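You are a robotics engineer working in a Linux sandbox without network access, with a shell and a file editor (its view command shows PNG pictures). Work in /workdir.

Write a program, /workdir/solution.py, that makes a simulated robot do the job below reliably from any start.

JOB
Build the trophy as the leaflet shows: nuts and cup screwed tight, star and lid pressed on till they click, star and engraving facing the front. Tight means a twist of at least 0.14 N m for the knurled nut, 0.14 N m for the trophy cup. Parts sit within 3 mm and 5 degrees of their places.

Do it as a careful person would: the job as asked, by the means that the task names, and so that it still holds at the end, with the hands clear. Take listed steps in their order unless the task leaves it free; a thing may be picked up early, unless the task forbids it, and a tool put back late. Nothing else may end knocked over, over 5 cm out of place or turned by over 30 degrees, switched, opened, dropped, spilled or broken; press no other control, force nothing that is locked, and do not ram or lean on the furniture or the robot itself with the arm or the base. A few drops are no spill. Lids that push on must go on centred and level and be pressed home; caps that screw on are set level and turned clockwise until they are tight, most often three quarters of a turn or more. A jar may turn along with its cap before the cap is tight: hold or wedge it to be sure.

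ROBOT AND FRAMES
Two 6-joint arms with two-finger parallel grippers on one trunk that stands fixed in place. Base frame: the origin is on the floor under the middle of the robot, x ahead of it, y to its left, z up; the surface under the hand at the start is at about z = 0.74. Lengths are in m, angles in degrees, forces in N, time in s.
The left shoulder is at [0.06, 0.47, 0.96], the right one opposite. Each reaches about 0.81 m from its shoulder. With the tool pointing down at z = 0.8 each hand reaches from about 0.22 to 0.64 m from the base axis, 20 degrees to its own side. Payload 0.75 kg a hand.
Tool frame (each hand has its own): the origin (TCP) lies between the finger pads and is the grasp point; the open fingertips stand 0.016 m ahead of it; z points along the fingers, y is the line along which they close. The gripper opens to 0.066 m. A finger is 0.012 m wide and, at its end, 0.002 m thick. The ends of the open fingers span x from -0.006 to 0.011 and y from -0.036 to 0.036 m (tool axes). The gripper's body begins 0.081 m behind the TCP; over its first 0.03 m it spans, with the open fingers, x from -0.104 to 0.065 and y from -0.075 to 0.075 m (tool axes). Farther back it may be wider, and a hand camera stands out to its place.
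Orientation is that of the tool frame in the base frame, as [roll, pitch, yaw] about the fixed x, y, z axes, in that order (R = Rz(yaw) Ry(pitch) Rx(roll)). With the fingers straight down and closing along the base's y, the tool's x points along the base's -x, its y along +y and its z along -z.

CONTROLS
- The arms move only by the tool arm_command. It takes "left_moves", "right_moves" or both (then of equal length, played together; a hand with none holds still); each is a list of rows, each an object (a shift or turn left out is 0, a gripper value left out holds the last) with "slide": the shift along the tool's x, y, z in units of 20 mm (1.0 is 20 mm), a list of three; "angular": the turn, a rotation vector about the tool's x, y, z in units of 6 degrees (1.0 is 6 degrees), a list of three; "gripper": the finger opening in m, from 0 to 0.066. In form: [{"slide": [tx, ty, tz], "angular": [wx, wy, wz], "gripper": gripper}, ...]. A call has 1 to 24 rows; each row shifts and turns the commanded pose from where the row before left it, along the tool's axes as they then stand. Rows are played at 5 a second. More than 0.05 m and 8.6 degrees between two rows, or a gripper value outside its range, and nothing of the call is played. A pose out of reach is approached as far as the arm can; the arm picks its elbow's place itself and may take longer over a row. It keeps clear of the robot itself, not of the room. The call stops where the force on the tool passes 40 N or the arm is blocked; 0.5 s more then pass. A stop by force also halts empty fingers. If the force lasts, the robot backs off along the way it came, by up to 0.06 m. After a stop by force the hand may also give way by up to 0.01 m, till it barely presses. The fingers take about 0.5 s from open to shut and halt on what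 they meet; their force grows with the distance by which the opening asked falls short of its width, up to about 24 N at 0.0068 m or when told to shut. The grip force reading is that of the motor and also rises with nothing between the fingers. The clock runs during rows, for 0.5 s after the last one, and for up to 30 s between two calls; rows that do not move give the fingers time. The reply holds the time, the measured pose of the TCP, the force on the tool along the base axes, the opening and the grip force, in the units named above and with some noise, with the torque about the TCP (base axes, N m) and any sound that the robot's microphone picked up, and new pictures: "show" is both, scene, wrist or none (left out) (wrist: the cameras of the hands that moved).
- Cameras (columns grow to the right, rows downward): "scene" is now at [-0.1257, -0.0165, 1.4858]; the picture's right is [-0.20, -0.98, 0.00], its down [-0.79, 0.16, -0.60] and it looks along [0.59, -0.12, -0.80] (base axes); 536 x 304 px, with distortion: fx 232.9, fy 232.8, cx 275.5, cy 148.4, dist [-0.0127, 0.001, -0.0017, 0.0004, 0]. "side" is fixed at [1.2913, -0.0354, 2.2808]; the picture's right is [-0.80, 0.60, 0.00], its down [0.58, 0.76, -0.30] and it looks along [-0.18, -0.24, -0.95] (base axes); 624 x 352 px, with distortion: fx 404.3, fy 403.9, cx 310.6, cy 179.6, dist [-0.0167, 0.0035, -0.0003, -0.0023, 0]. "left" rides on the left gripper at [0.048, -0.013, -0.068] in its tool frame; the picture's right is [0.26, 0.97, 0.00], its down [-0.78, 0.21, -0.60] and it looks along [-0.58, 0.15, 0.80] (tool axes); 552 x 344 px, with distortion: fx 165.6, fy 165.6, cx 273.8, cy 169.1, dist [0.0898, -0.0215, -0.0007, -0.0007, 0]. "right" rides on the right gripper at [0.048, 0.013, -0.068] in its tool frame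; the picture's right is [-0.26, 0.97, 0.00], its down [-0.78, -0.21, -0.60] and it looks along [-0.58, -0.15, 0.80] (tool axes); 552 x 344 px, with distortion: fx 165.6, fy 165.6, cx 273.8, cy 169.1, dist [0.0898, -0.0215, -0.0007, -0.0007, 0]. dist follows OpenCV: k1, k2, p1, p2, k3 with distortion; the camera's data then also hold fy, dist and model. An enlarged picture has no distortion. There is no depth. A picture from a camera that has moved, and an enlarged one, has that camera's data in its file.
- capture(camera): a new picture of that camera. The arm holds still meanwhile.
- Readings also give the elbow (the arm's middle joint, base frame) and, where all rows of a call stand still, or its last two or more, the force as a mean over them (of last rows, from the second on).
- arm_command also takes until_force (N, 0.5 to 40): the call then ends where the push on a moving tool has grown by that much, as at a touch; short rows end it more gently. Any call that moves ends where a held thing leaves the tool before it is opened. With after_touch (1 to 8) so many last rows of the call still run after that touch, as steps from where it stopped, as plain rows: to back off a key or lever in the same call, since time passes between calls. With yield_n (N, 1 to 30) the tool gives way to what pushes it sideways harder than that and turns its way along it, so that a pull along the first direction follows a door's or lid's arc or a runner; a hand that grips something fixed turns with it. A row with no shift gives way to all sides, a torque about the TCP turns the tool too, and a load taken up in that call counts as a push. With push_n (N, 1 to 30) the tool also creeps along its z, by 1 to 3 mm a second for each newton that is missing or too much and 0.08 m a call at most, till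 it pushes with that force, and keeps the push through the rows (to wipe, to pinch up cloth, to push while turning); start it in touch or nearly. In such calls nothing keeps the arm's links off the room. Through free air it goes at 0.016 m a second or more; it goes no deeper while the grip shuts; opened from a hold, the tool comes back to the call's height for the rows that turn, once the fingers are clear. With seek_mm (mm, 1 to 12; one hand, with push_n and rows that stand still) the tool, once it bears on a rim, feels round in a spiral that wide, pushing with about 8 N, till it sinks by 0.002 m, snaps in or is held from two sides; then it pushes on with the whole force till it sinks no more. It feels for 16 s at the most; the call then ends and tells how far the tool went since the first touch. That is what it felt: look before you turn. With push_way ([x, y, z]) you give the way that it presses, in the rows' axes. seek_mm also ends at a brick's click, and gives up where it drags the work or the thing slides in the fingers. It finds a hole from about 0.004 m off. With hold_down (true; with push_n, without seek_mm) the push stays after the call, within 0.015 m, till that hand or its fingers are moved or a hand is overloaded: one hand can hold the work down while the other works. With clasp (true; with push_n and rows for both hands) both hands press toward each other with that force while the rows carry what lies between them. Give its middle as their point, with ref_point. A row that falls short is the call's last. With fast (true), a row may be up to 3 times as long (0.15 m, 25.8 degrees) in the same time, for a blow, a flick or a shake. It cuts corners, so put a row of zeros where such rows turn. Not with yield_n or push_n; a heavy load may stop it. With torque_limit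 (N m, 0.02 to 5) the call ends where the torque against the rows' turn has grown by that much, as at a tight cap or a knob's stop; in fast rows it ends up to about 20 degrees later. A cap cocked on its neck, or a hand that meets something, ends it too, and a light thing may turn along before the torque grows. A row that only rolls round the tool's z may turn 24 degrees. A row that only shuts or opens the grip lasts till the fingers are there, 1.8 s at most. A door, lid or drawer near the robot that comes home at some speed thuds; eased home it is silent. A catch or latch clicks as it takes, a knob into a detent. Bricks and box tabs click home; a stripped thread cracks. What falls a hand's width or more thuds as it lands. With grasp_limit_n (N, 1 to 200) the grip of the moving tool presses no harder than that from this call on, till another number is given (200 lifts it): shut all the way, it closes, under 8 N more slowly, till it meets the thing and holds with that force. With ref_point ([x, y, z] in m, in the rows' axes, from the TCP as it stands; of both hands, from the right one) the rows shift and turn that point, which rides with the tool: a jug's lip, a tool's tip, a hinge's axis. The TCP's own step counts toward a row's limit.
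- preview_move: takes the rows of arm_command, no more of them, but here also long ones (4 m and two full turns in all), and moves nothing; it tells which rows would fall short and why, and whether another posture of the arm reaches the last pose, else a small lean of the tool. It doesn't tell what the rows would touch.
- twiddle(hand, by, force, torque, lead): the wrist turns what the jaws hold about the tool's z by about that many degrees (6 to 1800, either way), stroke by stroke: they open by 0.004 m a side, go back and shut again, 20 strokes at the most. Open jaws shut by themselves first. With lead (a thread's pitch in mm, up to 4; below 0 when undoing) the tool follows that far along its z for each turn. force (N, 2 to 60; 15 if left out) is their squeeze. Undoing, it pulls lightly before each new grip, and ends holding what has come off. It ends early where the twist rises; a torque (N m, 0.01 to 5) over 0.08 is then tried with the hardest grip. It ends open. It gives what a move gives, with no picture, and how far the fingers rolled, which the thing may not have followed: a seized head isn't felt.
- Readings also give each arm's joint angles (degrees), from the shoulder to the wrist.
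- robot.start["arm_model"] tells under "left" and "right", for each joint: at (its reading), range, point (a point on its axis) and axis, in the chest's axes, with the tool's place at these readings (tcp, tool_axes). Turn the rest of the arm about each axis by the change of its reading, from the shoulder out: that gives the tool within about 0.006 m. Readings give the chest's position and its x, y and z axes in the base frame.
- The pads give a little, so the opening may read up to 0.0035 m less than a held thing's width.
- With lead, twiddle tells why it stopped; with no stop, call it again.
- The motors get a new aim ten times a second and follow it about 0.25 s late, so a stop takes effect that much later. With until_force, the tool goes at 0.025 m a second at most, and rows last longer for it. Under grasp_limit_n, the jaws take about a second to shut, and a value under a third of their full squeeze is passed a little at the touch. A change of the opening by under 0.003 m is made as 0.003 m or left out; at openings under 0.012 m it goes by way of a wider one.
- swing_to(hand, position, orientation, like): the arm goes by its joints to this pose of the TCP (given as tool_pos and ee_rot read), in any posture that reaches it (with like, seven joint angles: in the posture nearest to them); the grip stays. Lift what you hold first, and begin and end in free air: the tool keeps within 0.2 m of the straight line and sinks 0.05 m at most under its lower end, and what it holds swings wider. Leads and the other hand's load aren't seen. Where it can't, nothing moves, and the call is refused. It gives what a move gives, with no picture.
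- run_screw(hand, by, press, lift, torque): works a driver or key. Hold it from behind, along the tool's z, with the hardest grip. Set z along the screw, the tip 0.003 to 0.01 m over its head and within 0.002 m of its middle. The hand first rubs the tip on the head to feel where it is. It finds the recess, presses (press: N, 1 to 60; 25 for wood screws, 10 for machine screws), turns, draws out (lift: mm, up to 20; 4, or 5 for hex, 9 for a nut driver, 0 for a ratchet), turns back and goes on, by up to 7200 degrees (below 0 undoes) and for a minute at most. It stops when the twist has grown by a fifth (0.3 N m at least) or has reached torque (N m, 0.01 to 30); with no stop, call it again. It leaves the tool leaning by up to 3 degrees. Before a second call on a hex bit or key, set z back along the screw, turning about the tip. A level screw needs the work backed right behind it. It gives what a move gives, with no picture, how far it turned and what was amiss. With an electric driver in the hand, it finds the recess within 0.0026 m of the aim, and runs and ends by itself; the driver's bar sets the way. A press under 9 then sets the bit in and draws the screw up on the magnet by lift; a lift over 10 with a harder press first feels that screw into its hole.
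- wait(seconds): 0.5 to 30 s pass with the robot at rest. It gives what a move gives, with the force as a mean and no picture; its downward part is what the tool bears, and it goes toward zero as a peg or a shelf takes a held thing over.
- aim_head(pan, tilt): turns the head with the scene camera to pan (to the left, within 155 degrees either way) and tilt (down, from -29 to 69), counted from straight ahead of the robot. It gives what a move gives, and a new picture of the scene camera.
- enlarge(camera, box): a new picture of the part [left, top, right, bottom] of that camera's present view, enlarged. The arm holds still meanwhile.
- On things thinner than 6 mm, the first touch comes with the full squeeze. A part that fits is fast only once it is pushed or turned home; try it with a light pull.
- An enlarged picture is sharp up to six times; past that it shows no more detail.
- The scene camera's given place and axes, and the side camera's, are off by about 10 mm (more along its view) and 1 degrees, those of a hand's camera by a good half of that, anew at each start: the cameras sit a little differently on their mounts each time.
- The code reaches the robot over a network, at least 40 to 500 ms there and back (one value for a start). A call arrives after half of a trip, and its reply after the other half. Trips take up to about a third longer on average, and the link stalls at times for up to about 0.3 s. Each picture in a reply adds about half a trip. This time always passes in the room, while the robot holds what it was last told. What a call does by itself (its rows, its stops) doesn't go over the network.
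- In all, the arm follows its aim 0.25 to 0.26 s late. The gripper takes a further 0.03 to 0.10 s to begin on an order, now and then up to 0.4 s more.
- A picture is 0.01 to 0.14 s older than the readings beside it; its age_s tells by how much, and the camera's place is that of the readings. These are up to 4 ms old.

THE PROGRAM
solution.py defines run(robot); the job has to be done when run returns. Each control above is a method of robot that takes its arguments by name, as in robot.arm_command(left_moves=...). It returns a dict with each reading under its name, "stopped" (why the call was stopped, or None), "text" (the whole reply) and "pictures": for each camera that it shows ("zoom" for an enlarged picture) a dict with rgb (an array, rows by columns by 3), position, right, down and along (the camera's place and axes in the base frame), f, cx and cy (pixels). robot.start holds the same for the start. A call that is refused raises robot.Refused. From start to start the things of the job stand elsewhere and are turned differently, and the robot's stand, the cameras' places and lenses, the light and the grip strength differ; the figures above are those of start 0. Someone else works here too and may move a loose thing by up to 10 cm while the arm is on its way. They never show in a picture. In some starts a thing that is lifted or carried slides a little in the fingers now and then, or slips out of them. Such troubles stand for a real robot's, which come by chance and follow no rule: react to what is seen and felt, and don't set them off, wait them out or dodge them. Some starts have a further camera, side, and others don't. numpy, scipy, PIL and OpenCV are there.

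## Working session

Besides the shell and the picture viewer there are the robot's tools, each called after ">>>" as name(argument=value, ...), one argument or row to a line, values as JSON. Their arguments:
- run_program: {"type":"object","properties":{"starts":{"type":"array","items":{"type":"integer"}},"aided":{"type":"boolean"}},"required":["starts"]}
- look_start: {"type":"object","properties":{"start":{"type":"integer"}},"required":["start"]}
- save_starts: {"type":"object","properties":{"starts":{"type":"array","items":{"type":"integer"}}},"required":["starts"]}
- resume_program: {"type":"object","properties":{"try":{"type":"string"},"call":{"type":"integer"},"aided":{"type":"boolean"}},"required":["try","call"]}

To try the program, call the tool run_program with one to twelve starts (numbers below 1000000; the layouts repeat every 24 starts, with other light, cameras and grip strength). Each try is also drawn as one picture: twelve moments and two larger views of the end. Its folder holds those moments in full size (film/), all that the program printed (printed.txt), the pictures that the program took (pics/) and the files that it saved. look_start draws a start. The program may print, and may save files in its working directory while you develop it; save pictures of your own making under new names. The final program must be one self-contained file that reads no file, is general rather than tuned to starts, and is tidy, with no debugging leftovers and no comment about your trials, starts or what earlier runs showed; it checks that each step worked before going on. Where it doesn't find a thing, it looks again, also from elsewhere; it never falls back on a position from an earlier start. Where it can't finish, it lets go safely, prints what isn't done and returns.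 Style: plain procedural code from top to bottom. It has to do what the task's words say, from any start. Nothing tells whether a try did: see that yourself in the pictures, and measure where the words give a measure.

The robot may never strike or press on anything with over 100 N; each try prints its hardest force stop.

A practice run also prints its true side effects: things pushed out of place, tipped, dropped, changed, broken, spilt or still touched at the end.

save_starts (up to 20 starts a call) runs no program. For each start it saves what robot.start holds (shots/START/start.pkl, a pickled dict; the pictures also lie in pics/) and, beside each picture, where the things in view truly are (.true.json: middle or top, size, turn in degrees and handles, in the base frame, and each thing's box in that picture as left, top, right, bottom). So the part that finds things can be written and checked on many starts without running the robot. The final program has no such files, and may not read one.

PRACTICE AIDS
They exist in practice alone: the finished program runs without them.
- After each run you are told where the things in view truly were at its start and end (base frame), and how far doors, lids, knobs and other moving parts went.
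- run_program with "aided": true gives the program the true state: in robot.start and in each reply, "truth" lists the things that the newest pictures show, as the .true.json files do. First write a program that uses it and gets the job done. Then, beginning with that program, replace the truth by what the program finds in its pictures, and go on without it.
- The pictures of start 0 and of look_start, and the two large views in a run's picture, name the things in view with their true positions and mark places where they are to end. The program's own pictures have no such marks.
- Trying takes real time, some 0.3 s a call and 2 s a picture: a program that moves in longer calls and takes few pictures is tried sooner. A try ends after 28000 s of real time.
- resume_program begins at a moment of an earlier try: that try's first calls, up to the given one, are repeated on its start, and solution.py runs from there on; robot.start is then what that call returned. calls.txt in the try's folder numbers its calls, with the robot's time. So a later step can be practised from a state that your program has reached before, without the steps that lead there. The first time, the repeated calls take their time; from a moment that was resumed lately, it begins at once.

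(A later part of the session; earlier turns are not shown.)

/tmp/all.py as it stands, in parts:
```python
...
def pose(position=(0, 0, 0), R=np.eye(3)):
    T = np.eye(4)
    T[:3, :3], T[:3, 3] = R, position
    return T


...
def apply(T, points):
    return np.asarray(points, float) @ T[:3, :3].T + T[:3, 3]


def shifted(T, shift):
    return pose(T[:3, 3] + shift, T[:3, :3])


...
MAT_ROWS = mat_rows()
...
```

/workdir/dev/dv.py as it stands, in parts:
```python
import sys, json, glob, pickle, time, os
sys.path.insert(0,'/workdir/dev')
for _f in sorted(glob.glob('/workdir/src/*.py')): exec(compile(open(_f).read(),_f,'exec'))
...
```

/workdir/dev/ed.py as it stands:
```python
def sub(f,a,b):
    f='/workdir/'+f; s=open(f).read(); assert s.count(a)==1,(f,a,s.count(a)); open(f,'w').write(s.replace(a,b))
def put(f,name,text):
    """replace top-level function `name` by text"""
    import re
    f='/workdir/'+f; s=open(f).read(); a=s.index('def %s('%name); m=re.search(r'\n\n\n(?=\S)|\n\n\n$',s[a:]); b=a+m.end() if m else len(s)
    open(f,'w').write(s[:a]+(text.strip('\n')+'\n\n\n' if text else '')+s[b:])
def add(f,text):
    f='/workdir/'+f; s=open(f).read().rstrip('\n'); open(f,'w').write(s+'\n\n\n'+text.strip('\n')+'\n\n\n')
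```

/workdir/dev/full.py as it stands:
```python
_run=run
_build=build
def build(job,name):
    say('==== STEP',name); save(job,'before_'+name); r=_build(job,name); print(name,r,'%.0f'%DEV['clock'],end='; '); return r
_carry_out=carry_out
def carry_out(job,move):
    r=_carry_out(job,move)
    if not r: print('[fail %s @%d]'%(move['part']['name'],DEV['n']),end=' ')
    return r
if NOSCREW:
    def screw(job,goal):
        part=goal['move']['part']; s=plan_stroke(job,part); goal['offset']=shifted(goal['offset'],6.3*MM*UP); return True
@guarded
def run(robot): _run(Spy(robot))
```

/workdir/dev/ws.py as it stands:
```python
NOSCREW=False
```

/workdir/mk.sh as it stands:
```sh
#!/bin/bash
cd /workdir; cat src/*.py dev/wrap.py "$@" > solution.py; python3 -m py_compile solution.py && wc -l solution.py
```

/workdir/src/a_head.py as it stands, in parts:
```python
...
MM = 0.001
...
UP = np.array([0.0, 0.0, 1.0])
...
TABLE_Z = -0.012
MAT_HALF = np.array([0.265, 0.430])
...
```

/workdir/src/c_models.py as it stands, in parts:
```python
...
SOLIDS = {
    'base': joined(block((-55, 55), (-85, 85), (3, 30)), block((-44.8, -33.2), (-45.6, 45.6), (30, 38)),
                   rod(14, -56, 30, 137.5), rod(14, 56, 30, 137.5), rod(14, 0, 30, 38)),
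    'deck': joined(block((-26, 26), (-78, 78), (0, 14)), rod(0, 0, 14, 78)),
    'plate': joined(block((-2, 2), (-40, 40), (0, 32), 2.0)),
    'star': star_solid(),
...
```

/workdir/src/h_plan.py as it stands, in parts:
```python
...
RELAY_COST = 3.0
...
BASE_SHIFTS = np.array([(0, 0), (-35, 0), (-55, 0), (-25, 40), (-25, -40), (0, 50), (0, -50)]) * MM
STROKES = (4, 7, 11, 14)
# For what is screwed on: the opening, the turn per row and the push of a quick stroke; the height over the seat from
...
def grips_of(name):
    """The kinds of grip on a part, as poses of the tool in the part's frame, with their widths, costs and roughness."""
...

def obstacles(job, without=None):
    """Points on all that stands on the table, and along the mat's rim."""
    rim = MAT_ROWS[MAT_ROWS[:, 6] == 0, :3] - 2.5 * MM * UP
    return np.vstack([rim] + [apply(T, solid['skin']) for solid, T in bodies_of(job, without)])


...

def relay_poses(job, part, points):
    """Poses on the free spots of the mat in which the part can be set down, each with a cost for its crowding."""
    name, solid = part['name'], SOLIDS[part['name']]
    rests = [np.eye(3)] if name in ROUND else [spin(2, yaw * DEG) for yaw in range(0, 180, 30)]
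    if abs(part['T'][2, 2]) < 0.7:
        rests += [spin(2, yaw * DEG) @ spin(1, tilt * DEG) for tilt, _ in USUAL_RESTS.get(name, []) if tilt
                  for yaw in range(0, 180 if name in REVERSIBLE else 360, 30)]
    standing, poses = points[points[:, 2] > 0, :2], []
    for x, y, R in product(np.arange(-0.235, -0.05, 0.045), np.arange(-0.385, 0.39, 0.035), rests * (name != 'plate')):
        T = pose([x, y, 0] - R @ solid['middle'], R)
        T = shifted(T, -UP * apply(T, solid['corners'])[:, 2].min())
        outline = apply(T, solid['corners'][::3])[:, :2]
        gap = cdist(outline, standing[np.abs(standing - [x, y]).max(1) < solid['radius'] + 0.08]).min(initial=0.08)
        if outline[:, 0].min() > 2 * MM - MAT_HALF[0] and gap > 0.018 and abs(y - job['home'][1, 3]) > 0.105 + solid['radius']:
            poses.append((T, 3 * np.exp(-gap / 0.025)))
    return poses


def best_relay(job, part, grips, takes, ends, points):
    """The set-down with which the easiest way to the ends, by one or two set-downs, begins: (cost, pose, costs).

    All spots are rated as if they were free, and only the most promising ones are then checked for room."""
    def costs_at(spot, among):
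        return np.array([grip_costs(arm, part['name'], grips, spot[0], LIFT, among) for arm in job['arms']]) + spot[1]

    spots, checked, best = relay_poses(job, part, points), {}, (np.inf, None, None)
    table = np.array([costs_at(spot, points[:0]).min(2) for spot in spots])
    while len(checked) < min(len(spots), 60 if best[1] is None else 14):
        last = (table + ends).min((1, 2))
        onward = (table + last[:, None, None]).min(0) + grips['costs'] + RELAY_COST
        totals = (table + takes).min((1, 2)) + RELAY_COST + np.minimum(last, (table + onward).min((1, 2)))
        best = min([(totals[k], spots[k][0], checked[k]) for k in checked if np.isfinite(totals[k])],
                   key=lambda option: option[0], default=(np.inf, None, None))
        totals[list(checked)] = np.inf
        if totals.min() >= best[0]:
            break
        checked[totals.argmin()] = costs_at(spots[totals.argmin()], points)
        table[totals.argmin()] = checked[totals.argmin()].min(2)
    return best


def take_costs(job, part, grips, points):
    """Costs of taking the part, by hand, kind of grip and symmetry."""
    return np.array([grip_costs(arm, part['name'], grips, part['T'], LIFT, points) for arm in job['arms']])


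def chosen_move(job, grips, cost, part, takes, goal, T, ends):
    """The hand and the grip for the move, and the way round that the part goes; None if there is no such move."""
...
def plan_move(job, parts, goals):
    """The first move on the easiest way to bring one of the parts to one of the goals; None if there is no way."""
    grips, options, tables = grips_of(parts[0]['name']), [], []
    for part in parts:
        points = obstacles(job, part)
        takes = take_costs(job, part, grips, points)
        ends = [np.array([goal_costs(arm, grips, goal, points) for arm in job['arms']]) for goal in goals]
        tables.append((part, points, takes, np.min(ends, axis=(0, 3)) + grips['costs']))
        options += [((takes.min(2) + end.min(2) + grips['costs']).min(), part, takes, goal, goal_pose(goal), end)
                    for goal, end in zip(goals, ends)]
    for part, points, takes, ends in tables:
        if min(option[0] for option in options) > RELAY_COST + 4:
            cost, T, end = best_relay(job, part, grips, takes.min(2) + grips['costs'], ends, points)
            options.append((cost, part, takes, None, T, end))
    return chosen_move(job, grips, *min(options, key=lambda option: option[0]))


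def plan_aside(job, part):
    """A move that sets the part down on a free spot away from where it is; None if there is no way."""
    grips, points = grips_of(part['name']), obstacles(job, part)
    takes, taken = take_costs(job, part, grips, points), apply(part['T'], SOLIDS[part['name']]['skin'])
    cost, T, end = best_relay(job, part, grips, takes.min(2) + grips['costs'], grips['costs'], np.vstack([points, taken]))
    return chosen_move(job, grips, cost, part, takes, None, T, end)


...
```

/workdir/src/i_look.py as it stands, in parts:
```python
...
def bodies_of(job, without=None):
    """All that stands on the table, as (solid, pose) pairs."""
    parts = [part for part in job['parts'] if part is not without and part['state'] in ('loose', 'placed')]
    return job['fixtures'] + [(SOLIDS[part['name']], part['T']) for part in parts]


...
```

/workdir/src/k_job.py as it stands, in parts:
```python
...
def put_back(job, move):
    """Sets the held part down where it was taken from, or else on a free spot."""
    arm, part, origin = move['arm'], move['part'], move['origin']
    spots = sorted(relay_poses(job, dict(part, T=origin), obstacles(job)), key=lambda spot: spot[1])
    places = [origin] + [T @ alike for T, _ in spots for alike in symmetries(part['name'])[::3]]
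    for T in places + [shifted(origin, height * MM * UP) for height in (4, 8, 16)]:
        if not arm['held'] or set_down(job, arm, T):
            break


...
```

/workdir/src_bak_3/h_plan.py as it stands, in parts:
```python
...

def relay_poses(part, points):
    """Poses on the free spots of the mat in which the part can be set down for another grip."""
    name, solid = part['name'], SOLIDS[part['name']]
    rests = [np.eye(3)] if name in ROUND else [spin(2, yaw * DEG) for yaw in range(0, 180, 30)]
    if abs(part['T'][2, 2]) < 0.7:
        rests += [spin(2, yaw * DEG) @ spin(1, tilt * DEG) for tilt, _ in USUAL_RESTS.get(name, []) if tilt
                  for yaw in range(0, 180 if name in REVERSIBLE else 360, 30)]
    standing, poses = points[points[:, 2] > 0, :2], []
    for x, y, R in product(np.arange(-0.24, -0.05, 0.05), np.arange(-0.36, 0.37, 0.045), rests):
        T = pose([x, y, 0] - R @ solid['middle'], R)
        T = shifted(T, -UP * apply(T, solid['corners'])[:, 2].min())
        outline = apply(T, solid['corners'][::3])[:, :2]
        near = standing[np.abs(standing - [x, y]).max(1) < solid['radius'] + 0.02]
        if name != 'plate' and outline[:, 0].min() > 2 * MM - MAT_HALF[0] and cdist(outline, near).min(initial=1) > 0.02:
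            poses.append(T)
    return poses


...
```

```bash
cd /workdir && cat > /tmp/e3.py <<'EOF'
import sys; sys.path.insert(0,'/workdir/dev')
from ed import *
sub('src/h_plan.py','''    """Poses on the free spots of the mat in which the part can be set down, each with a cost for its crowding."""''',
'''    """Poses on free spots of mat and table in which the part can be set down, each with a cost for its crowding."""''')
sub('src/h_plan.py','''    standing, poses = points[points[:, 2] > 0, :2], []
    for x, y, R in product(np.arange(-0.235, -0.05, 0.045), np.arange(-0.385, 0.39, 0.035), rests * (name != 'plate')):
        T = pose([x, y, 0] - R @ solid['middle'], R)
        T = shifted(T, -UP * apply(T, solid['corners'])[:, 2].min())
        outline = apply(T, solid['corners'][::3])[:, :2]
        gap = cdist(outline, standing[np.abs(standing - [x, y]).max(1) < solid['radius'] + 0.08]).min(initial=0.08)
        if outline[:, 0].min() > 2 * MM - MAT_HALF[0] and gap > 0.018 and abs(y - job['home'][1, 3]) > 0.105 + solid['radius']:
            poses.append((T, 3 * np.exp(-gap / 0.025)))
    return poses
''','''    standing, poses = points[np.abs(points[:, 2] + 2.5 * MM) > 0.1 * MM, :2], []
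    for (x, y, level), R in product(SPOTS, rests * (name != 'plate')):
        T = pose([x, y, 0] - R @ solid['middle'], R)
        T = shifted(T, (level - apply(T, solid['corners'])[:, 2].min()) * UP)
        outline = apply(T, solid['corners'][::3])[:, :2]
        gap = cdist(outline, standing[np.abs(standing - [x, y]).max(1) < solid['radius'] + 0.08]).min(initial=0.08)
        beyond = outline[:, 0] + MAT_HALF[0]
        if gap > 0.018 and (beyond.max() < -0.012 if level else beyond.min() > 2 * MM):
            poses.append((T, 3 * np.exp(-gap / 0.025)))
    return poses
''')
sub('src/h_plan.py','def relay_poses(job, part, points):','def relay_poses(part, points):')
sub('src/h_plan.py','''STROKES = (''','''SPOTS = (list(product(np.arange(-0.235, -0.05, 0.045), np.arange(-0.385, 0.39, 0.035), [0]))
         + list(product((-0.315, -0.35), np.arange(-0.21, 0.22, 0.06), [TABLE_Z])))
STROKES = (''')
sub('src/h_plan.py','def best_relay(job, part, grips, takes, ends, points):','def best_relay(job, part, grips, takes, ends, points, spots):')
sub('src/h_plan.py','''    spots, checked, best = relay_poses(job, part, points), {}, (np.inf, None, None)
''','''    checked, best = {}, (np.inf, None, None)
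''')
sub('src/h_plan.py','''            cost, T, end = best_relay(job, part, grips, takes.min(2) + grips['costs'], ends, points)
            options.append((cost, part, takes, None, T, end))
    return chosen_move(job, grips, *min(options, key=lambda option: option[0]))
''','''            spots = relay_poses(part, points)
            cost, T, end = best_relay(job, part, grips, takes.min(2) + grips['costs'], ends, points, spots)
            options.append((cost, part, takes, None, T, end))
    twins = [min([other[0] for other in options if other[1] is not part and other[3] is not goal] + [RELAY_COST + 9])
             for _, part, _, goal, _, _ in options]
    return chosen_move(job, grips, *options[np.argmin([option[0] for option in options] + np.array(twins))])
''')
sub('src/h_plan.py','''    """The first move on the easiest way to bring one of the parts to one of the goals; None if there is no way."""''',
'''    """The first move on the easiest way to bring the parts to the goals; None if there is no way.

    Of twin parts, the first one's move is chosen together with what it leaves for the second."""''')
sub('src/h_plan.py','''    """A move that sets the part down on a free spot away from where it is; None if there is no way."""
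    grips, points = grips_of(part['name']), obstacles(job, part)
    takes, taken = take_costs(job, part, grips, points), apply(part['T'], SOLIDS[part['name']]['skin'])
    cost, T, end = best_relay(job, part, grips, takes.min(2) + grips['costs'], grips['costs'], np.vstack([points, taken]))
''','''    """A move that sets the part down on a free spot, away from its place and the trophy; None if there is no way."""
    grips, solid, points = grips_of(part['name']), SOLIDS[part['name']], obstacles(job)
    takes = take_costs(job, part, grips, obstacles(job, part))
    spots = [(T, crowding) for T, crowding in relay_poses(part, points)
             if abs(apply(T, solid['middle'])[1] - job['home'][1, 3]) > 0.105 + solid['radius']]
    cost, T, end = best_relay(job, part, grips, takes.min(2) + grips['costs'], grips['costs'], points, spots)
''')
sub('src/k_job.py','relay_poses(job, dict(part, T=origin), obstacles(job))','relay_poses(dict(part, T=origin), obstacles(job))')
EOF
./py /tmp/e3.py; grep -n "MAT_ROWS" src/*.py | head; sed -n '/^def best_relay/,/^def take_costs/p' src/h_plan.py
```

```text
src/d_vision.py:186:MAT_ROWS = mat_rows()
src/d_vision.py:201:    sight = MAT_ROWS[:, :3] - eye
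src/d_vision.py:202:    rows = MAT_ROWS[inside(view, project(view, MAT_ROWS[:, :3]), 4) & (sight @ view['T'][:3, 2] > 0.02)
src/d_vision.py:204:                    & ((np.linalg.norm(sight, axis=1) < view['f'] / 600) | (MAT_ROWS[:, 6] < 2))]
src/h_plan.py:188:    rim = MAT_ROWS[MAT_ROWS[:, 6] == 0, :3] - 2.5 * MM * UP
def best_relay(job, part, grips, takes, ends, points, spots):
    """The set-down with which the easiest way to the ends, by one or two set-downs, begins: (cost, pose, costs).

    All spots are rated as if they were free, and only the most promising ones are then checked for room."""
    def costs_at(spot, among):
        return np.array([grip_costs(arm, part['name'], grips, spot[0], LIFT, among) for arm in job['arms']]) + spot[1]

    checked, best = {}, (np.inf, None, None)
    table = np.array([costs_at(spot, points[:0]).min(2) for spot in spots])
    while len(checked) < min(len(spots), 60 if best[1] is None else 14):
        last = (table + ends).min((1, 2))
        onward = (table + last[:, None, None]).min(0) + grips['costs'] + RELAY_COST
        totals = (table + takes).min((1, 2)) + RELAY_COST + np.minimum(last, (table + onward).min((1, 2)))
        best = min([(totals[k], spots[k][0], checked[k]) for k in checked if np.isfinite(totals[k])],
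                   key=lambda option: option[0], default=(np.inf, None, None))
        totals[list(checked)] = np.inf
        if totals.min() >= best[0]:
            break
        checked[totals.argmin()] = costs_at(spots[totals.argmin()], points)
        table[totals.argmin()] = checked[totals.argmin()].min(2)
    return best


def take_costs(job, part, grips, points):
```

```bash
cd /workdir && cat > /tmp/e4.py <<'EOF'
import sys; sys.path.insert(0,'/workdir/dev')
from ed import *
sub('src/h_plan.py','''def obstacles(job, without=None):
    """Points on all that stands on the table, and along the mat's rim."""
    rim = MAT_ROWS[MAT_ROWS[:, 6] == 0, :3] - 2.5 * MM * UP
    return np.vstack([rim] + [apply(T, solid['skin']) for solid, T in bodies_of(job, without)])
''','''def skins(job, without=None):
    return np.vstack([apply(T, solid['skin']) for solid, T in bodies_of(job, without)])


def obstacles(job, without=None):
    """Points on all that stands on the table, and along the mat's rim."""
    return np.vstack([MAT_ROWS[MAT_ROWS[:, 6] == 0, :3] - 2.5 * MM * UP, skins(job, without)])
''')
sub('src/h_plan.py',"standing, poses = points[np.abs(points[:, 2] + 2.5 * MM) > 0.1 * MM, :2], []","standing, poses = points[:, :2], []")
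sub('src/h_plan.py',"spots = relay_poses(part, points)\n","spots = relay_poses(part, skins(job, part))\n")
sub('src/h_plan.py',"in relay_poses(part, points)\n","in relay_poses(part, skins(job))\n")
sub('src/h_plan.py',"np.argmin([option[0] for option in options] + np.array(twins))","np.add([option[0] for option in options], twins).argmin()")
sub('src/k_job.py','relay_poses(dict(part, T=origin), obstacles(job))','relay_poses(dict(part, T=origin), skins(job))')
EOF
./py /tmp/e4.py; (./py dev/t_plan2.py 5 3 > /tmp/plan_a.txt 2>&1 &); ./py dev/t_plan2.py 11 4 > /tmp/plan_b.txt 2>&1; sleep 20; cut -c1-190 /tmp/plan_a.txt /tmp/plan_b.txt | grep -E "RELAY|^[0-9]|foot|Error|line"
```

```text
  foot l 3.6 h7  az-22 ln35 q[-72,48,84,51,35,-89] -> az-80 ln36 q[-30,47,75,-43,41,79]   r3 r3
  foot r 3.6 h7  az-2 ln32 q[45,46,83,-42,36,79] -> az45 ln32 q[44,50,66,1,31,-2]   r2 r4
5 starL7.0 77s
  foot l 3.3 h7  az-80 ln31 q[6,33,110,-47,46,123] -> az-80 ln32 q[-26,43,81,-39,43,80]   r4 r3
  foot l 11.8 h7  az-45 ln19 q[-31,65,40,-6,56,17] -> az-145 ln19 q[-30,31,111,-24,49,133] RELAY [-315.  150.] t0  r4 r4
  foot l 3.6 h7  az45 ln32 q[-57,32,115,43,49,-136] -> az-75 ln32 q[-38,53,61,-28,43,54]   r3 r3
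3 starL4.4 foot~11.8 cupR4.7 115s
  foot l 8.0 h7  az-40 ln39 q[-38,63,50,-3,27,5] -> az50 ln40 q[-36,30,122,64,46,-140] RELAY [-235.  385.] t0  r3 r4
  star l 14.9 h6 rough az-47 ln36 UP q[-30,59,55,-19,33,-159] -> az47 ln35 UP q[-64,36,106,39,60,27] RELAY [-320.  210.] t100  r3 r4
  foot r 3.8 h7  az52 ln28 q[67,51,72,-14,30,26] -> az25 ln27 q[44,46,73,-15,35,29]   r2 r3
  foot l 3.4 h7  az-100 ln32 q[1,31,114,-42,51,133] -> az-59 ln32 q[-39,49,70,-20,33,35]   r2 r3
11 [foot [] [-55.   0.] drag 4.3 az17 ln36 q[50,53,63,-32,37,53] foot~8.0 ] star~14.9 starL4.7 cupR6.6 143s
  star l 13.2 h10  az-28 ln41 q[-37,64,48,12,28,-43] -> az4 ln40 q[-72,55,69,49,57,-133] RELAY [-289.   45.] t100  r3 r4
  foot l 3.7 h7  az7 ln35 q[-60,41,95,53,43,-107] -> az-45 ln36 q[-46,53,63,1,28,-2]   r2 r3
  foot r 3.4 h7  az-58 ln36 q[11,39,98,-55,42,111] -> az74 ln36 q[28,43,83,46,37,-80]   r2 r4
4 star~13.2 starR4.5 cupR5.1 112s
```

```bash
cd /workdir && ./mk.sh dev/ws.py dev/full.py && cat > dev/sum.sh <<'EOF'
#!/bin/bash
# sum.sh run : one line per move, with what went amiss
awk '
/plan_move|plan_aside/ {sub(/.*(==|t[0-9]+ NONE)/,""); gsub(/ q\[[^]]*\]/,""); printf "\n%s |",$0; next}
/ enter calls/ {printf " enter%s%s",$6,($8=="True"?"":"-FAIL"); next}
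/ judge calls/ {printf " j(%s,%s)",substr($(NF-2),1,1),substr($NF,1,1); next}
/SOUND/ {printf " %s@%s",$NF,$1; next}
/STOPPED/ && !/torque grew/ {printf " STOP@%s",$1; next}
/ (approach|take_hold|pick|set_down|carry_out|thread_on|screw|has_room) calls.*False/ {printf " %s-FALSE@%s",$4,$1; next}
/ travel calls.* False/ {printf " travel-FALSE@%s",$1; next}
/ (search|put_back|get_unstuck|drag_base|survey) calls/ {printf " %s@%s",$4,$1; next}
/ firm_stroke/ {printf "%s",($8=="True"?" T":" f"); next}
/ reg sh/ {split($5,a,"sh"); if (a[2]<0.43) printf " reg%s@%s",a[2],$1; next}
/Traceback|Error/ {print}
' /workdir/runs/$1/log.txt; echo
EOF
chmod +x dev/sum.sh; dev/sum.sh 033_start36
```

```text
2402 solution.py
 survey@11
 star left 10.8 h8 az-51 ln5 -> az119 ln3 RELAY [-220.  359.] t100 rough0 |
 star left 4.5 h10 az-77 ln50 -> az18 ln52 UP  | enter5 snap@82 j(F,T)
 foot left 3.4 h7 az7 ln36 -> az-74 ln36  | enter6 j(T,T)
 foot left 4.8 h7 az-20 ln40 -> az-69 ln40  | enter3 j(T,T)
 tall column right 2.8 h35 az-20 ln40 -> az50 ln40  | enter6 j(T,T)
 tall column left 2.8 h35 az170 ln40 UP -> az-79 ln48  | enter3 j(T,T)
 plate left 2.4 h23 az-93 ln11 -> az-89 ln11  | enter8 j(T,T)
 deck left 2.2 h38 az-24 ln24 -> az-25 ln24  | enter2 j(T,T)
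 nut left 2.6 h9 az79 ln11 -> az-9 ln11  | enter6 j(F,F) T T
 nut right 3.5 h9 az-13 ln40 -> az69 ln40  | enter5 j(F,F) f f f f f f T T
 riser right 4.4 h7 az66 ln51 -> az64 ln52  | enter6 j(T,T)
 short column right 3.1 h18 az126 ln47 -> az49 ln48  | enter5 j(T,T)
 collar right 3.0 h7 az57 ln48 -> az55 ln47  | enter5 j(T,T)
 cup right 9.8 h54 az-5 ln43 UP -> az0 ln40 RELAY [-235. -175.] t0 rough0 |
 cup left 2.7 h53 az-61 ln36 -> az-19 ln36  | enter5 j(F,F) f f f f f T T
 lid right 3.7 h28 az61 ln55 -> az40 ln56  | enter4 snap@650 j(F,T)
```

>>> run_program(
  starts=[29,33],
)

```text
start 29: the program ran to its end; ended at 2 s after 2 calls; force stops 0; side effects: none; picture: runs/035_start29/film.png
truly, at the start (base frame, m): wide column foot middle [0.317, -0.042, 0.746], turned -88.0 degrees; tall column middle [0.657, -0.096, 0.787], turned 42.0 degrees; wide column foot middle [0.516, -0.129, 0.758], turned -21.0 degrees; tall column middle [0.644, -0.362, 0.787], turned -109.0 degrees; upper deck middle [0.64, 0.325, 0.799], turned -90.0 degrees; small riser middle [0.499, -0.286, 0.759], turned 38.0 degrees; short column middle [0.434, -0.134, 0.768], turned -85.0 degrees; flat collar middle [0.332, -0.166, 0.744], turned -133.0 degrees; engraved plate middle [0.545, 0.335, 0.768], turned -90.0 degrees; knurled nut middle [0.453, 0.243, 0.758], turned -143.0 degrees; knurled nut middle [0.45, -0.215, 0.758], turned -90.0 degrees; star ornament middle [0.565, 0.236, 0.761], turned -147.0 degrees; trophy cup middle [0.645, -0.165, 0.785], turned -90.0 degrees; trophy lid middle [0.645, -0.275, 0.771], turned -90.0 degrees; trophy base middle [0.51, 0.035, 0.821], turned -90.0 degrees
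truly, at the end (base frame, m): wide column foot middle [0.317, -0.042, 0.746], turned -88.0 degrees; tall column middle [0.657, -0.096, 0.787], turned 42.0 degrees; wide column foot middle [0.516, -0.129, 0.758], turned -21.0 degrees; tall column middle [0.644, -0.362, 0.787], turned -109.0 degrees; upper deck middle [0.64, 0.325, 0.799], turned -90.0 degrees; small riser middle [0.499, -0.286, 0.759], turned 38.0 degrees; short column middle [0.434, -0.134, 0.768], turned -85.0 degrees; flat collar middle [0.332, -0.166, 0.744], turned -133.0 degrees; engraved plate middle [0.545, 0.335, 0.768], turned -90.0 degrees; knurled nut middle [0.453, 0.243, 0.758], turned -143.0 degrees; knurled nut middle [0.45, -0.215, 0.758], turned -90.0 degrees; star ornament middle [0.565, 0.236, 0.761], turned -147.0 degrees; trophy cup middle [0.645, -0.165, 0.785], turned -90.0 degrees; trophy lid middle [0.645, -0.275, 0.771], turned -90.0 degrees; trophy base middle [0.51, 0.035, 0.821], turned -90.0 degrees
Traceback (most recent call last):
  File "solution.py", line 2384, in run
    try: body(robot)
         ~~~~^^^^^^^
  File "solution.py", line 2402, in run
    def run(robot): _run(Spy(robot))
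                    ~~~~^^^^^^^^^^^^
  File "solution.py", line 2262, in run
    if any(prepare(job) for _ in range(3)):
       ~~~^^^^^^^^^^^^^^^^^^^^^^^^^^^^^^^^
  File "solution.py", line 2262, in <genexpr>
    if any(prepare(job) for _ in range(3)):
           ~~~~~~~^^^^^
  File "solution.py", line 2348, in g
    n=DEV['n']; t=time.time(); r=f(*a,**k); say(' ',name,'calls',DEV['n']-n,'t%.0f'%(time.time()-t),show(a,r)); return r
                                 ~^^^^^^^^
  File "solution.py", line 2056, in prepare
    survey(job)
    ~~~~~~^^^^^
  File "solution.py", line 2348, in g
    n=DEV['n']; t=time.time(); r=f(*a,**k); say(' ',name,'calls',DEV['n']-n,'t%.0f'%(time.time()-t),show(a,r)); return r
                                 ~^^^^^^^^
  File "solution.py", line 2011, in survey
    park(job, arm)
    ~~~~^^^^^^^^^^
  File "solution.py", line 1701, in park
    arm['parked'] = travel(job, arm, solve_joints(arm, rest)[0])
                    ~~~~~~^^^^^^^^^^^^^^^^^^^^^^^^^^^^^^^^^^^^^^
  File "solution.py", line 2348, in g
    n=DEV['n']; t=time.time(); r=f(*a,**k); say(' ',name,'calls',DEV['n']-n,'t%.0f'%(time.time()-t),show(a,r)); return r
                                 ~^^^^^^^^
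  File "solution.py", line 1691, in travel
    corners = route(job, arm, end, max(arm['width'], opening or 0))
  File "solution.py", line 1438, in route
    start, points, ways = arm['q'], obstacles(job), []
                                    ~~~~~~~~~^^^^^
  File "solution.py", line 1256, in obstacles
    return np.vstack([MAT_ROWS[MAT_ROWS[:, 6] == 0, :3] - 2.5 * MM * UP, skins(job, without)])
                                                                         ~~~~~^^^^^^^^^^^^^^
  File "solution.py", line 1251, in skins
    return np.vstack([apply(T, solid['skin']) for solid, T in bodies_of(job, without)])
           ~~~~~~~~~^^^^^^^^^^^^^^^^^^^^^^^^^^^^^^^^^^^^^^^^^^^^^^^^^^^^^^^^^^^^^^^^^^^
ValueError: need at least one array to concatenate

start 33: the program ran to its end; ended at 2 s after 2 calls; force stops 0; side effects: none; picture: runs/035_start33/film.png
truly, at the start (base frame, m): wide column foot middle [0.448, -0.038, 0.758], turned -70.0 degrees; tall column middle [0.447, 0.266, 0.787], turned -65.0 degrees; wide column foot middle [0.554, -0.15, 0.758], turned -167.0 degrees; tall column middle [0.653, 0.164, 0.787], turned 117.0 degrees; upper deck middle [0.69, 0.325, 0.799], turned -90.0 degrees; small riser middle [0.529, -0.302, 0.759], turned -159.0 degrees; short column middle [0.486, -0.357, 0.768], turned -89.0 degrees; flat collar middle [0.634, -0.39, 0.756], turned -2.0 degrees; engraved plate middle [0.595, 0.335, 0.768], turned -90.0 degrees; knurled nut middle [0.5, 0.285, 0.758], turned -90.0 degrees; knurled nut middle [0.5, -0.215, 0.758], turned -90.0 degrees; star ornament middle [0.415, 0.067, 0.755], turned -93.0 degrees; trophy cup middle [0.695, -0.165, 0.785], turned -90.0 degrees; trophy lid middle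 [0.685, -0.252, 0.771], turned 147.0 degrees; trophy base middle [0.56, 0.035, 0.821], turned -90.0 degrees; red job board middle [0.705, 0.035, 0.75], turned -90.0 degrees
truly, at the end (base frame, m): wide column foot middle [0.448, -0.038, 0.758], turned -70.0 degrees; tall column middle [0.447, 0.266, 0.787], turned -65.0 degrees; wide column foot middle [0.554, -0.15, 0.758], turned -167.0 degrees; tall column middle [0.653, 0.164, 0.787], turned 117.0 degrees; upper deck middle [0.69, 0.325, 0.799], turned -90.0 degrees; small riser middle [0.529, -0.302, 0.759], turned -159.0 degrees; short column middle [0.486, -0.357, 0.768], turned -89.0 degrees; flat collar middle [0.634, -0.39, 0.756], turned -2.0 degrees; engraved plate middle [0.595, 0.335, 0.768], turned -90.0 degrees; knurled nut middle [0.5, 0.285, 0.758], turned -90.0 degrees; knurled nut middle [0.5, -0.215, 0.758], turned -90.0 degrees; star ornament middle [0.415, 0.067, 0.755], turned -93.0 degrees; trophy cup middle [0.695, -0.165, 0.785], turned -90.0 degrees; trophy lid middle [0.685, -0.252, 0.771], turned 147.0 degrees; trophy base middle [0.56, 0.035, 0.821], turned -90.0 degrees; red job board middle [0.705, 0.035, 0.75], turned -90.0 degrees
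Traceback (most recent call last):
  File "solution.py", line 2384, in run
    try: body(robot)
         ~~~~^^^^^^^
  File "solution.py", line 2402, in run
    def run(robot): _run(Spy(robot))
                    ~~~~^^^^^^^^^^^^
  File "solution.py", line 2262, in run
    if any(prepare(job) for _ in range(3)):
       ~~~^^^^^^^^^^^^^^^^^^^^^^^^^^^^^^^^
  File "solution.py", line 2262, in <genexpr>
    if any(prepare(job) for _ in range(3)):
           ~~~~~~~^^^^^
  File "solution.py", line 2348, in g
    n=DEV['n']; t=time.time(); r=f(*a,**k); say(' ',name,'calls',DEV['n']-n,'t%.0f'%(time.time()-t),show(a,r)); return r
                                 ~^^^^^^^^
  File "solution.py", line 2056, in prepare
    survey(job)
    ~~~~~~^^^^^
  File "solution.py", line 2348, in g
    n=DEV['n']; t=time.time(); r=f(*a,**k); say(' ',name,'calls',DEV['n']-n,'t%.0f'%(time.time()-t),show(a,r)); return r
                                 ~^^^^^^^^
  File "solution.py", line 2011, in survey
    park(job, arm)
    ~~~~^^^^^^^^^^
  File "solution.py", line 1701, in park
    arm['parked'] = travel(job, arm, solve_joints(arm, rest)[0])
                    ~~~~~~^^^^^^^^^^^^^^^^^^^^^^^^^^^^^^^^^^^^^^
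  File "solution.py", line 2348, in g
    n=DEV['n']; t=time.time(); r=f(*a,**k); say(' ',name,'calls',DEV['n']-n,'t%.0f'%(time.time()-t),show(a,r)); return r
                                 ~^^^^^^^^
  File "solution.py", line 1691, in travel
    corners = route(job, arm, end, max(arm['width'], opening or 0))
  File "solution.py", line 1438, in route
    start, points, ways = arm['q'], obstacles(job), []
                                    ~~~~~~~~~^^^^^
  File "solution.py", line 1256, in obstacles
    return np.vstack([MAT_ROWS[MAT_ROWS[:, 6] == 0, :3] - 2.5 * MM * UP, skins(job, without)])
                                                                         ~~~~~^^^^^^^^^^^^^^
  File "solution.py", line 1251, in skins
    return np.vstack([apply(T, solid['skin']) for solid, T in bodies_of(job, without)])
           ~~~~~~~~~^^^^^^^^^^^^^^^^^^^^^^^^^^^^^^^^^^^^^^^^^^^^^^^^^^^^^^^^^^^^^^^^^^^
ValueError: need at least one array to concatenate
```

```bash
cd /workdir && cat > /tmp/e5.py <<'EOF'
import sys; sys.path.insert(0,'/workdir/dev')
from ed import *
sub('src/h_plan.py',"    return np.vstack([apply(T, solid['skin']) for solid, T in bodies_of(job, without)])\n","    return np.vstack([np.zeros((0, 3))] + [apply(T, solid['skin']) for solid, T in bodies_of(job, without)])\n")
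EOF
./py /tmp/e5.py && ./mk.sh dev/ws.py dev/full.py && python3 -m pyflakes <(cat src/*.py) 2>&1 | head
```

```text
2402 solution.py
python3.13: No module named pyflakes
```

>>> run_program(
  starts=[53,57],
)

```text
start 53: the program ran to its end; ended at 1255 s after 640 calls; force stops 1, the hardest at 40 N; side effects: none; picture: runs/036_start53/film.png
truly, at the start (base frame, m): wide column foot middle [0.317, -0.042, 0.746], turned -88.0 degrees; tall column middle [0.657, -0.096, 0.787], turned 42.0 degrees; wide column foot middle [0.516, -0.129, 0.758], turned -21.0 degrees; tall column middle [0.644, -0.362, 0.787], turned -109.0 degrees; upper deck middle [0.64, 0.325, 0.799], turned -90.0 degrees; small riser middle [0.499, -0.286, 0.759], turned 38.0 degrees; short column middle [0.434, -0.134, 0.768], turned -85.0 degrees; flat collar middle [0.332, -0.166, 0.744], turned -133.0 degrees; engraved plate middle [0.545, 0.335, 0.768], turned -90.0 degrees; knurled nut middle [0.453, 0.243, 0.758], turned -143.0 degrees; knurled nut middle [0.45, -0.215, 0.758], turned -90.0 degrees; star ornament middle [0.565, 0.236, 0.761], turned -147.0 degrees; trophy cup middle [0.645, -0.165, 0.785], turned -90.0 degrees; trophy lid middle [0.645, -0.275, 0.771], turned -90.0 degrees; trophy base middle [0.51, 0.035, 0.821], turned -90.0 degrees
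truly, at the end (base frame, m): wide column foot middle [0.527, 0.09, 0.788], turned -57.0 degrees; tall column middle [0.527, 0.09, 0.829], turned 43.0 degrees; wide column foot middle [0.533, -0.023, 0.788], turned 14.0 degrees; tall column middle [0.533, -0.023, 0.829], turned -63.0 degrees; upper deck middle [0.53, 0.035, 0.903], turned -86.0 degrees; small riser middle [0.53, 0.034, 0.885], turned 15.0 degrees; short column middle [0.531, 0.035, 0.908], turned -137.0 degrees; flat collar middle [0.53, 0.035, 0.928], turned -74.0 degrees; engraved plate middle [0.476, 0.031, 0.798], turned -87.0 degrees; knurled nut middle [0.528, 0.089, 0.884], turned 94.0 degrees; knurled nut middle [0.534, -0.022, 0.884], turned 43.0 degrees; star ornament middle [0.531, 0.033, 0.813], turned 97.0 degrees; trophy cup middle [0.53, 0.035, 0.965], turned 72.0 degrees; trophy lid middle [0.53, 0.035, 1.011], turned -85.0 degrees
star True 136; foot True 234; tall column True 321; plate True 362; deck True 398; nut True 806; riser True 846; short column True 888; collar True 931; cup True 1207; lid True 1249; The trophy is built.

start 57: the program ran to its end; ended at 1511 s after 751 calls; force stops 0; side effects: none; picture: runs/036_start57/film.png
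truly, at the start (base frame, m): wide column foot middle [0.448, -0.038, 0.758], turned -70.0 degrees; tall column middle [0.447, 0.266, 0.787], turned -65.0 degrees; wide column foot middle [0.554, -0.15, 0.758], turned -167.0 degrees; tall column middle [0.653, 0.164, 0.787], turned 117.0 degrees; upper deck middle [0.69, 0.325, 0.799], turned -90.0 degrees; small riser middle [0.529, -0.302, 0.759], turned -159.0 degrees; short column middle [0.486, -0.357, 0.768], turned -89.0 degrees; flat collar middle [0.634, -0.39, 0.756], turned -2.0 degrees; engraved plate middle [0.595, 0.335, 0.768], turned -90.0 degrees; knurled nut middle [0.5, 0.285, 0.758], turned -90.0 degrees; knurled nut middle [0.5, -0.215, 0.758], turned -90.0 degrees; star ornament middle [0.415, 0.067, 0.755], turned -93.0 degrees; trophy cup middle [0.695, -0.165, 0.785], turned -90.0 degrees; trophy lid middle [0.685, -0.252, 0.771], turned 147.0 degrees; trophy base middle [0.56, 0.035, 0.821], turned -90.0 degrees; red job board middle [0.705, 0.035, 0.75], turned -90.0 degrees
truly, at the end (base frame, m): wide column foot middle [0.609, 0.091, 0.788], turned -66.0 degrees; tall column middle [0.609, 0.09, 0.829], turned -18.0 degrees; wide column foot middle [0.573, -0.016, 0.788], turned 151.0 degrees; tall column middle [0.574, -0.017, 0.829], turned 114.0 degrees; upper deck middle [0.59, 0.037, 0.903], turned -109.0 degrees; small riser middle [0.589, 0.036, 0.885], turned -96.0 degrees; short column middle [0.59, 0.036, 0.908], turned -132.0 degrees; flat collar middle [0.591, 0.036, 0.928], turned 66.0 degrees; engraved plate middle [0.54, 0.056, 0.798], turned -109.0 degrees; knurled nut middle [0.61, 0.091, 0.884], turned -32.0 degrees; knurled nut middle [0.574, -0.016, 0.884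], turned 37.0 degrees; star ornament middle [0.592, 0.037, 0.813], turned 71.0 degrees; trophy cup middle [0.59, 0.037, 0.965], turned 105.0 degrees; trophy lid middle [0.59, 0.037, 1.011], turned 144.0 degrees
[fail star @98] [fail star @132] star True 336; foot True 442; tall column True 530; plate True 560; deck True 592; nut True 1053; riser True 1096; short column True 1138; collar True 1178; cup True 1459; lid True 1504; The trophy is built.
```

```bash
cd /workdir; dev/sum.sh 036_start53; dev/sum.sh 036_start57; for r in 036_start53 036_start57; do grep "base_from_head calls" runs/$r/log.txt | sed -E 's/.*(base \[[^]]*\] yaw [-0-9.]+).*/\1/' | paste <(grep "base_from_head calls" runs/$r/log.txt | awk '{print $1}') - | tr -s ' \t' ' ' | sed 's/base //; s/yaw //' | tr '\n' ';'; echo; done
```

```text
 survey@11
 star left 6.8 h10 az-77 ln39 UP -> az18 ln64  | enter5 snap@70 j(F,F) j(F,T)
 foot left 3.6 h7 az-103 ln36 -> az-74 ln36  | enter5 j(T,T)
 foot right 3.6 h7 az-2 ln32 -> az45 ln32  | enter6 j(T,T)
 tall column right 2.6 h35 az-14 ln28 -> az30 ln27  | enter5 j(T,T)
 tall column right 4.6 h54 az54 ln48 -> az50 ln48  | enter5 j(T,T)
 plate left 2.7 h23 az-87 ln11 -> az-89 ln11  | enter3 j(T,T)
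 deck left 2.3 h38 az-38 ln28 -> az-39 ln27  | enter3 j(T,T)
 nut left 2.8 h9 az-99 ln12 -> az-19 ln11  | enter4 j(F,F) T f T T
 nut right 3.3 h9 az100 ln32 -> az70 ln32  | enter7 j(F,F) f T T
 riser right 3.5 h7 az79 ln39 -> az52 ln40  | enter5 j(T,T)
 short column right 2.7 h18 az100 ln39 -> az44 ln40  | enter6 j(T,T)
 collar right 2.5 h7 az-13 ln40 -> az44 ln40  | enter6 j(T,T)
 cup right 3.2 h53 az58 ln47 -> az74 ln48  | enter5 j(F,F) f f f f f f f f T T
 lid right 3.1 h28 az58 ln51 -> az64 ln52  | enter4 snap@633 STOP@634 j(F,T)
 survey@11
 star left 10.9 h8 az0 ln49 UP -> az59 ln32 UP RELAY [-220.  411.] t100 rough0 |
 star left 4.9 h10 az83 ln47 -> az-17 ln56 UP  | has_room-FALSE@77 thread_on-FALSE@77 put_back@90 survey@98 carry_out-FALSE@98
 star left 6.4 h10 az84 ln47 -> az-17 ln56 UP  | has_room-FALSE@112 thread_on-FALSE@112 put_back@124 survey@132 carry_out-FALSE@132
 star left 7.8 h10 az80 ln54 -> az-17 ln48 UP  | enter5 snap@156 j(F,T)
 foot right 4.0 h7 az68 ln40 -> az45 ln40  | enter6 j(T,T)
 foot left 3.8 h7 az-64 ln32 -> az-44 ln32  | enter6 j(T,T)
 tall column left 3.4 h55 az-54 ln44 -> az-39 ln44  | enter5 j(T,T)
 tall column left 2.4 h35 az-105 ln27 -> az-39 ln27  | enter3 j(T,T)
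 plate left 3.8 h23 az-92 ln23 -> az-89 ln24  | enter3 j(T,T)
 deck left 2.6 h37 az-39 ln36 -> az-39 ln36  | enter2 j(T,T)
 nut right 3.5 h9 az79 ln39 -> az70 ln40  | enter23 j(F,F) T T survey@421 search@421
 nut left 3.3 h9 az-99 ln27 -> az-21 ln27  | enter4 j(F,F) T f f f T T
 riser right 3.9 h7 az-34 ln44 -> az48 ln43  | enter4 j(T,T)
 short column right 2.9 h18 az65 ln47 -> az38 ln47  | enter5 j(T,T)
 collar right 2.9 h7 az-27 ln48 -> az43 ln47  | enter6 j(T,T)
 cup right 4.0 h53 az4 ln55 -> az68 ln55  | enter7 j(F,F) f f f f f f f f T T
 lid right 4.0 h28 az42 ln55 -> az43 ln56  | enter5 snap@744 j(F,T)
12 [-145.4 0.1] -0.0;54 [-144.6 0.3] 0.0;76 [-144.7 0. ] -0.1;88 [-144.6 0.1] -0.1;112 [-144.1 0.2] -0.0;138 [-144.2 0.2] 0.0;161 [-144. 0.2] 0.0;187 [-143.7 0.1] 0.0;210 [-144.2 0.2] -0.1;233 [-144.4 0.2] 0.0;248 [-144.4 0.2] 0.1;262 [-143.5 0.3] 0.1;270 [-143.2 0.5] 0.2;278 [-143.1 0.5] 0.2;284 [-143.3 0.8] 0.4;287 [-143. 0.9] 0.4;290 [-142.4 1.1] 0.6;330 [-142.9 1.7] 0.9;348 [-142.8 1.6] 0.9;360 [-141.9 0.9] 1.1;368 [-140.5 0.1] 1.4;376 [-140. -0.3] 1.5;379 [-139.1 -0.3] 1.5;382 [-138.5 -1.3] 2.6;414 [-137.9 -1.9] 3.1;442 [-137.9 -1.9] 3.1;471 [-138. -1.9] 3.1;496 [-137.9 -1.9] 3.1;512 [-137.8 -1.9] 3.1;528 [-137.8 -1.9] 3.1;536 [-137.5 -1.9] 3.2;544 [-137.5 -1.9] 3.2;552 [-137.3 -1.8] 3.2;556 [-137.6 -1.8] 3.2;559 [-137.5 -1.8] 3.2;622 [-137.9 -1.8] 3.1;
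12 [-145.3 0.2] 0.0;72 [-144.8 0.4] 0.0;98 [-144.7 0.3] -0.0;108 [-144.7 0.4] 0.0;132 [-144.7 0.4] 0.0;142 [-144.8 0.3] -0.0;170 [-144.8 0.5] 0.0;198 [-144.3 0.2] -0.3;228 [-144.7 0.4] -0.0;251 [-144.6 0.5] 0.0;271 [-144.6 0.4] -0.0;290 [-145.3 0.5] -0.0;310 [-145.3 0.5] 0.0;344 [-145.3 0.5] 0.0;356 [-144.9 0.1] -0.3;364 [-144.7 -0.2] -0.6;372 [-144.5 -0.4] -0.8;380 [-144.3 -0.6] -0.9;388 [-144.2 -0.9] -1.2;395 [-143.9 -1.2] -1.4;421 [-144.1 -1.7] -1.5;428 [-144. -1.7] -1.5;443 [-144.1 -1.7] -1.5;455 [-143.9 -1.5] -1.3;463 [-143.3 -1.3] -1.2;471 [-143.3 -1.1] -1.3;476 [-143.4 -1.1] -1.4;479 [-143.5 -1.1] -1.4;523 [-143.1 -0.5] -1.3;545 [-143.2 -0.5] -1.3;568 [-143.1 -0.5] -1.3;592 [-143.1 -0.5] -1.3;597 [-143.1 -0.5] -1.3;615 [-143.2 -0.5] -1.3;633 [-143.1 -0.4] -1.3;641 [-143. -0.4] -1.3;649 [-143.1 -0.4] -1.3;657 [-138.1 1.9] -4.4;662 [-128.5 6.3] -12.0;666 [-122.6 8.3] -16.2;669 [-122.6 8.3] -16.1;729 [-125.5 7.3] -18.5;
```

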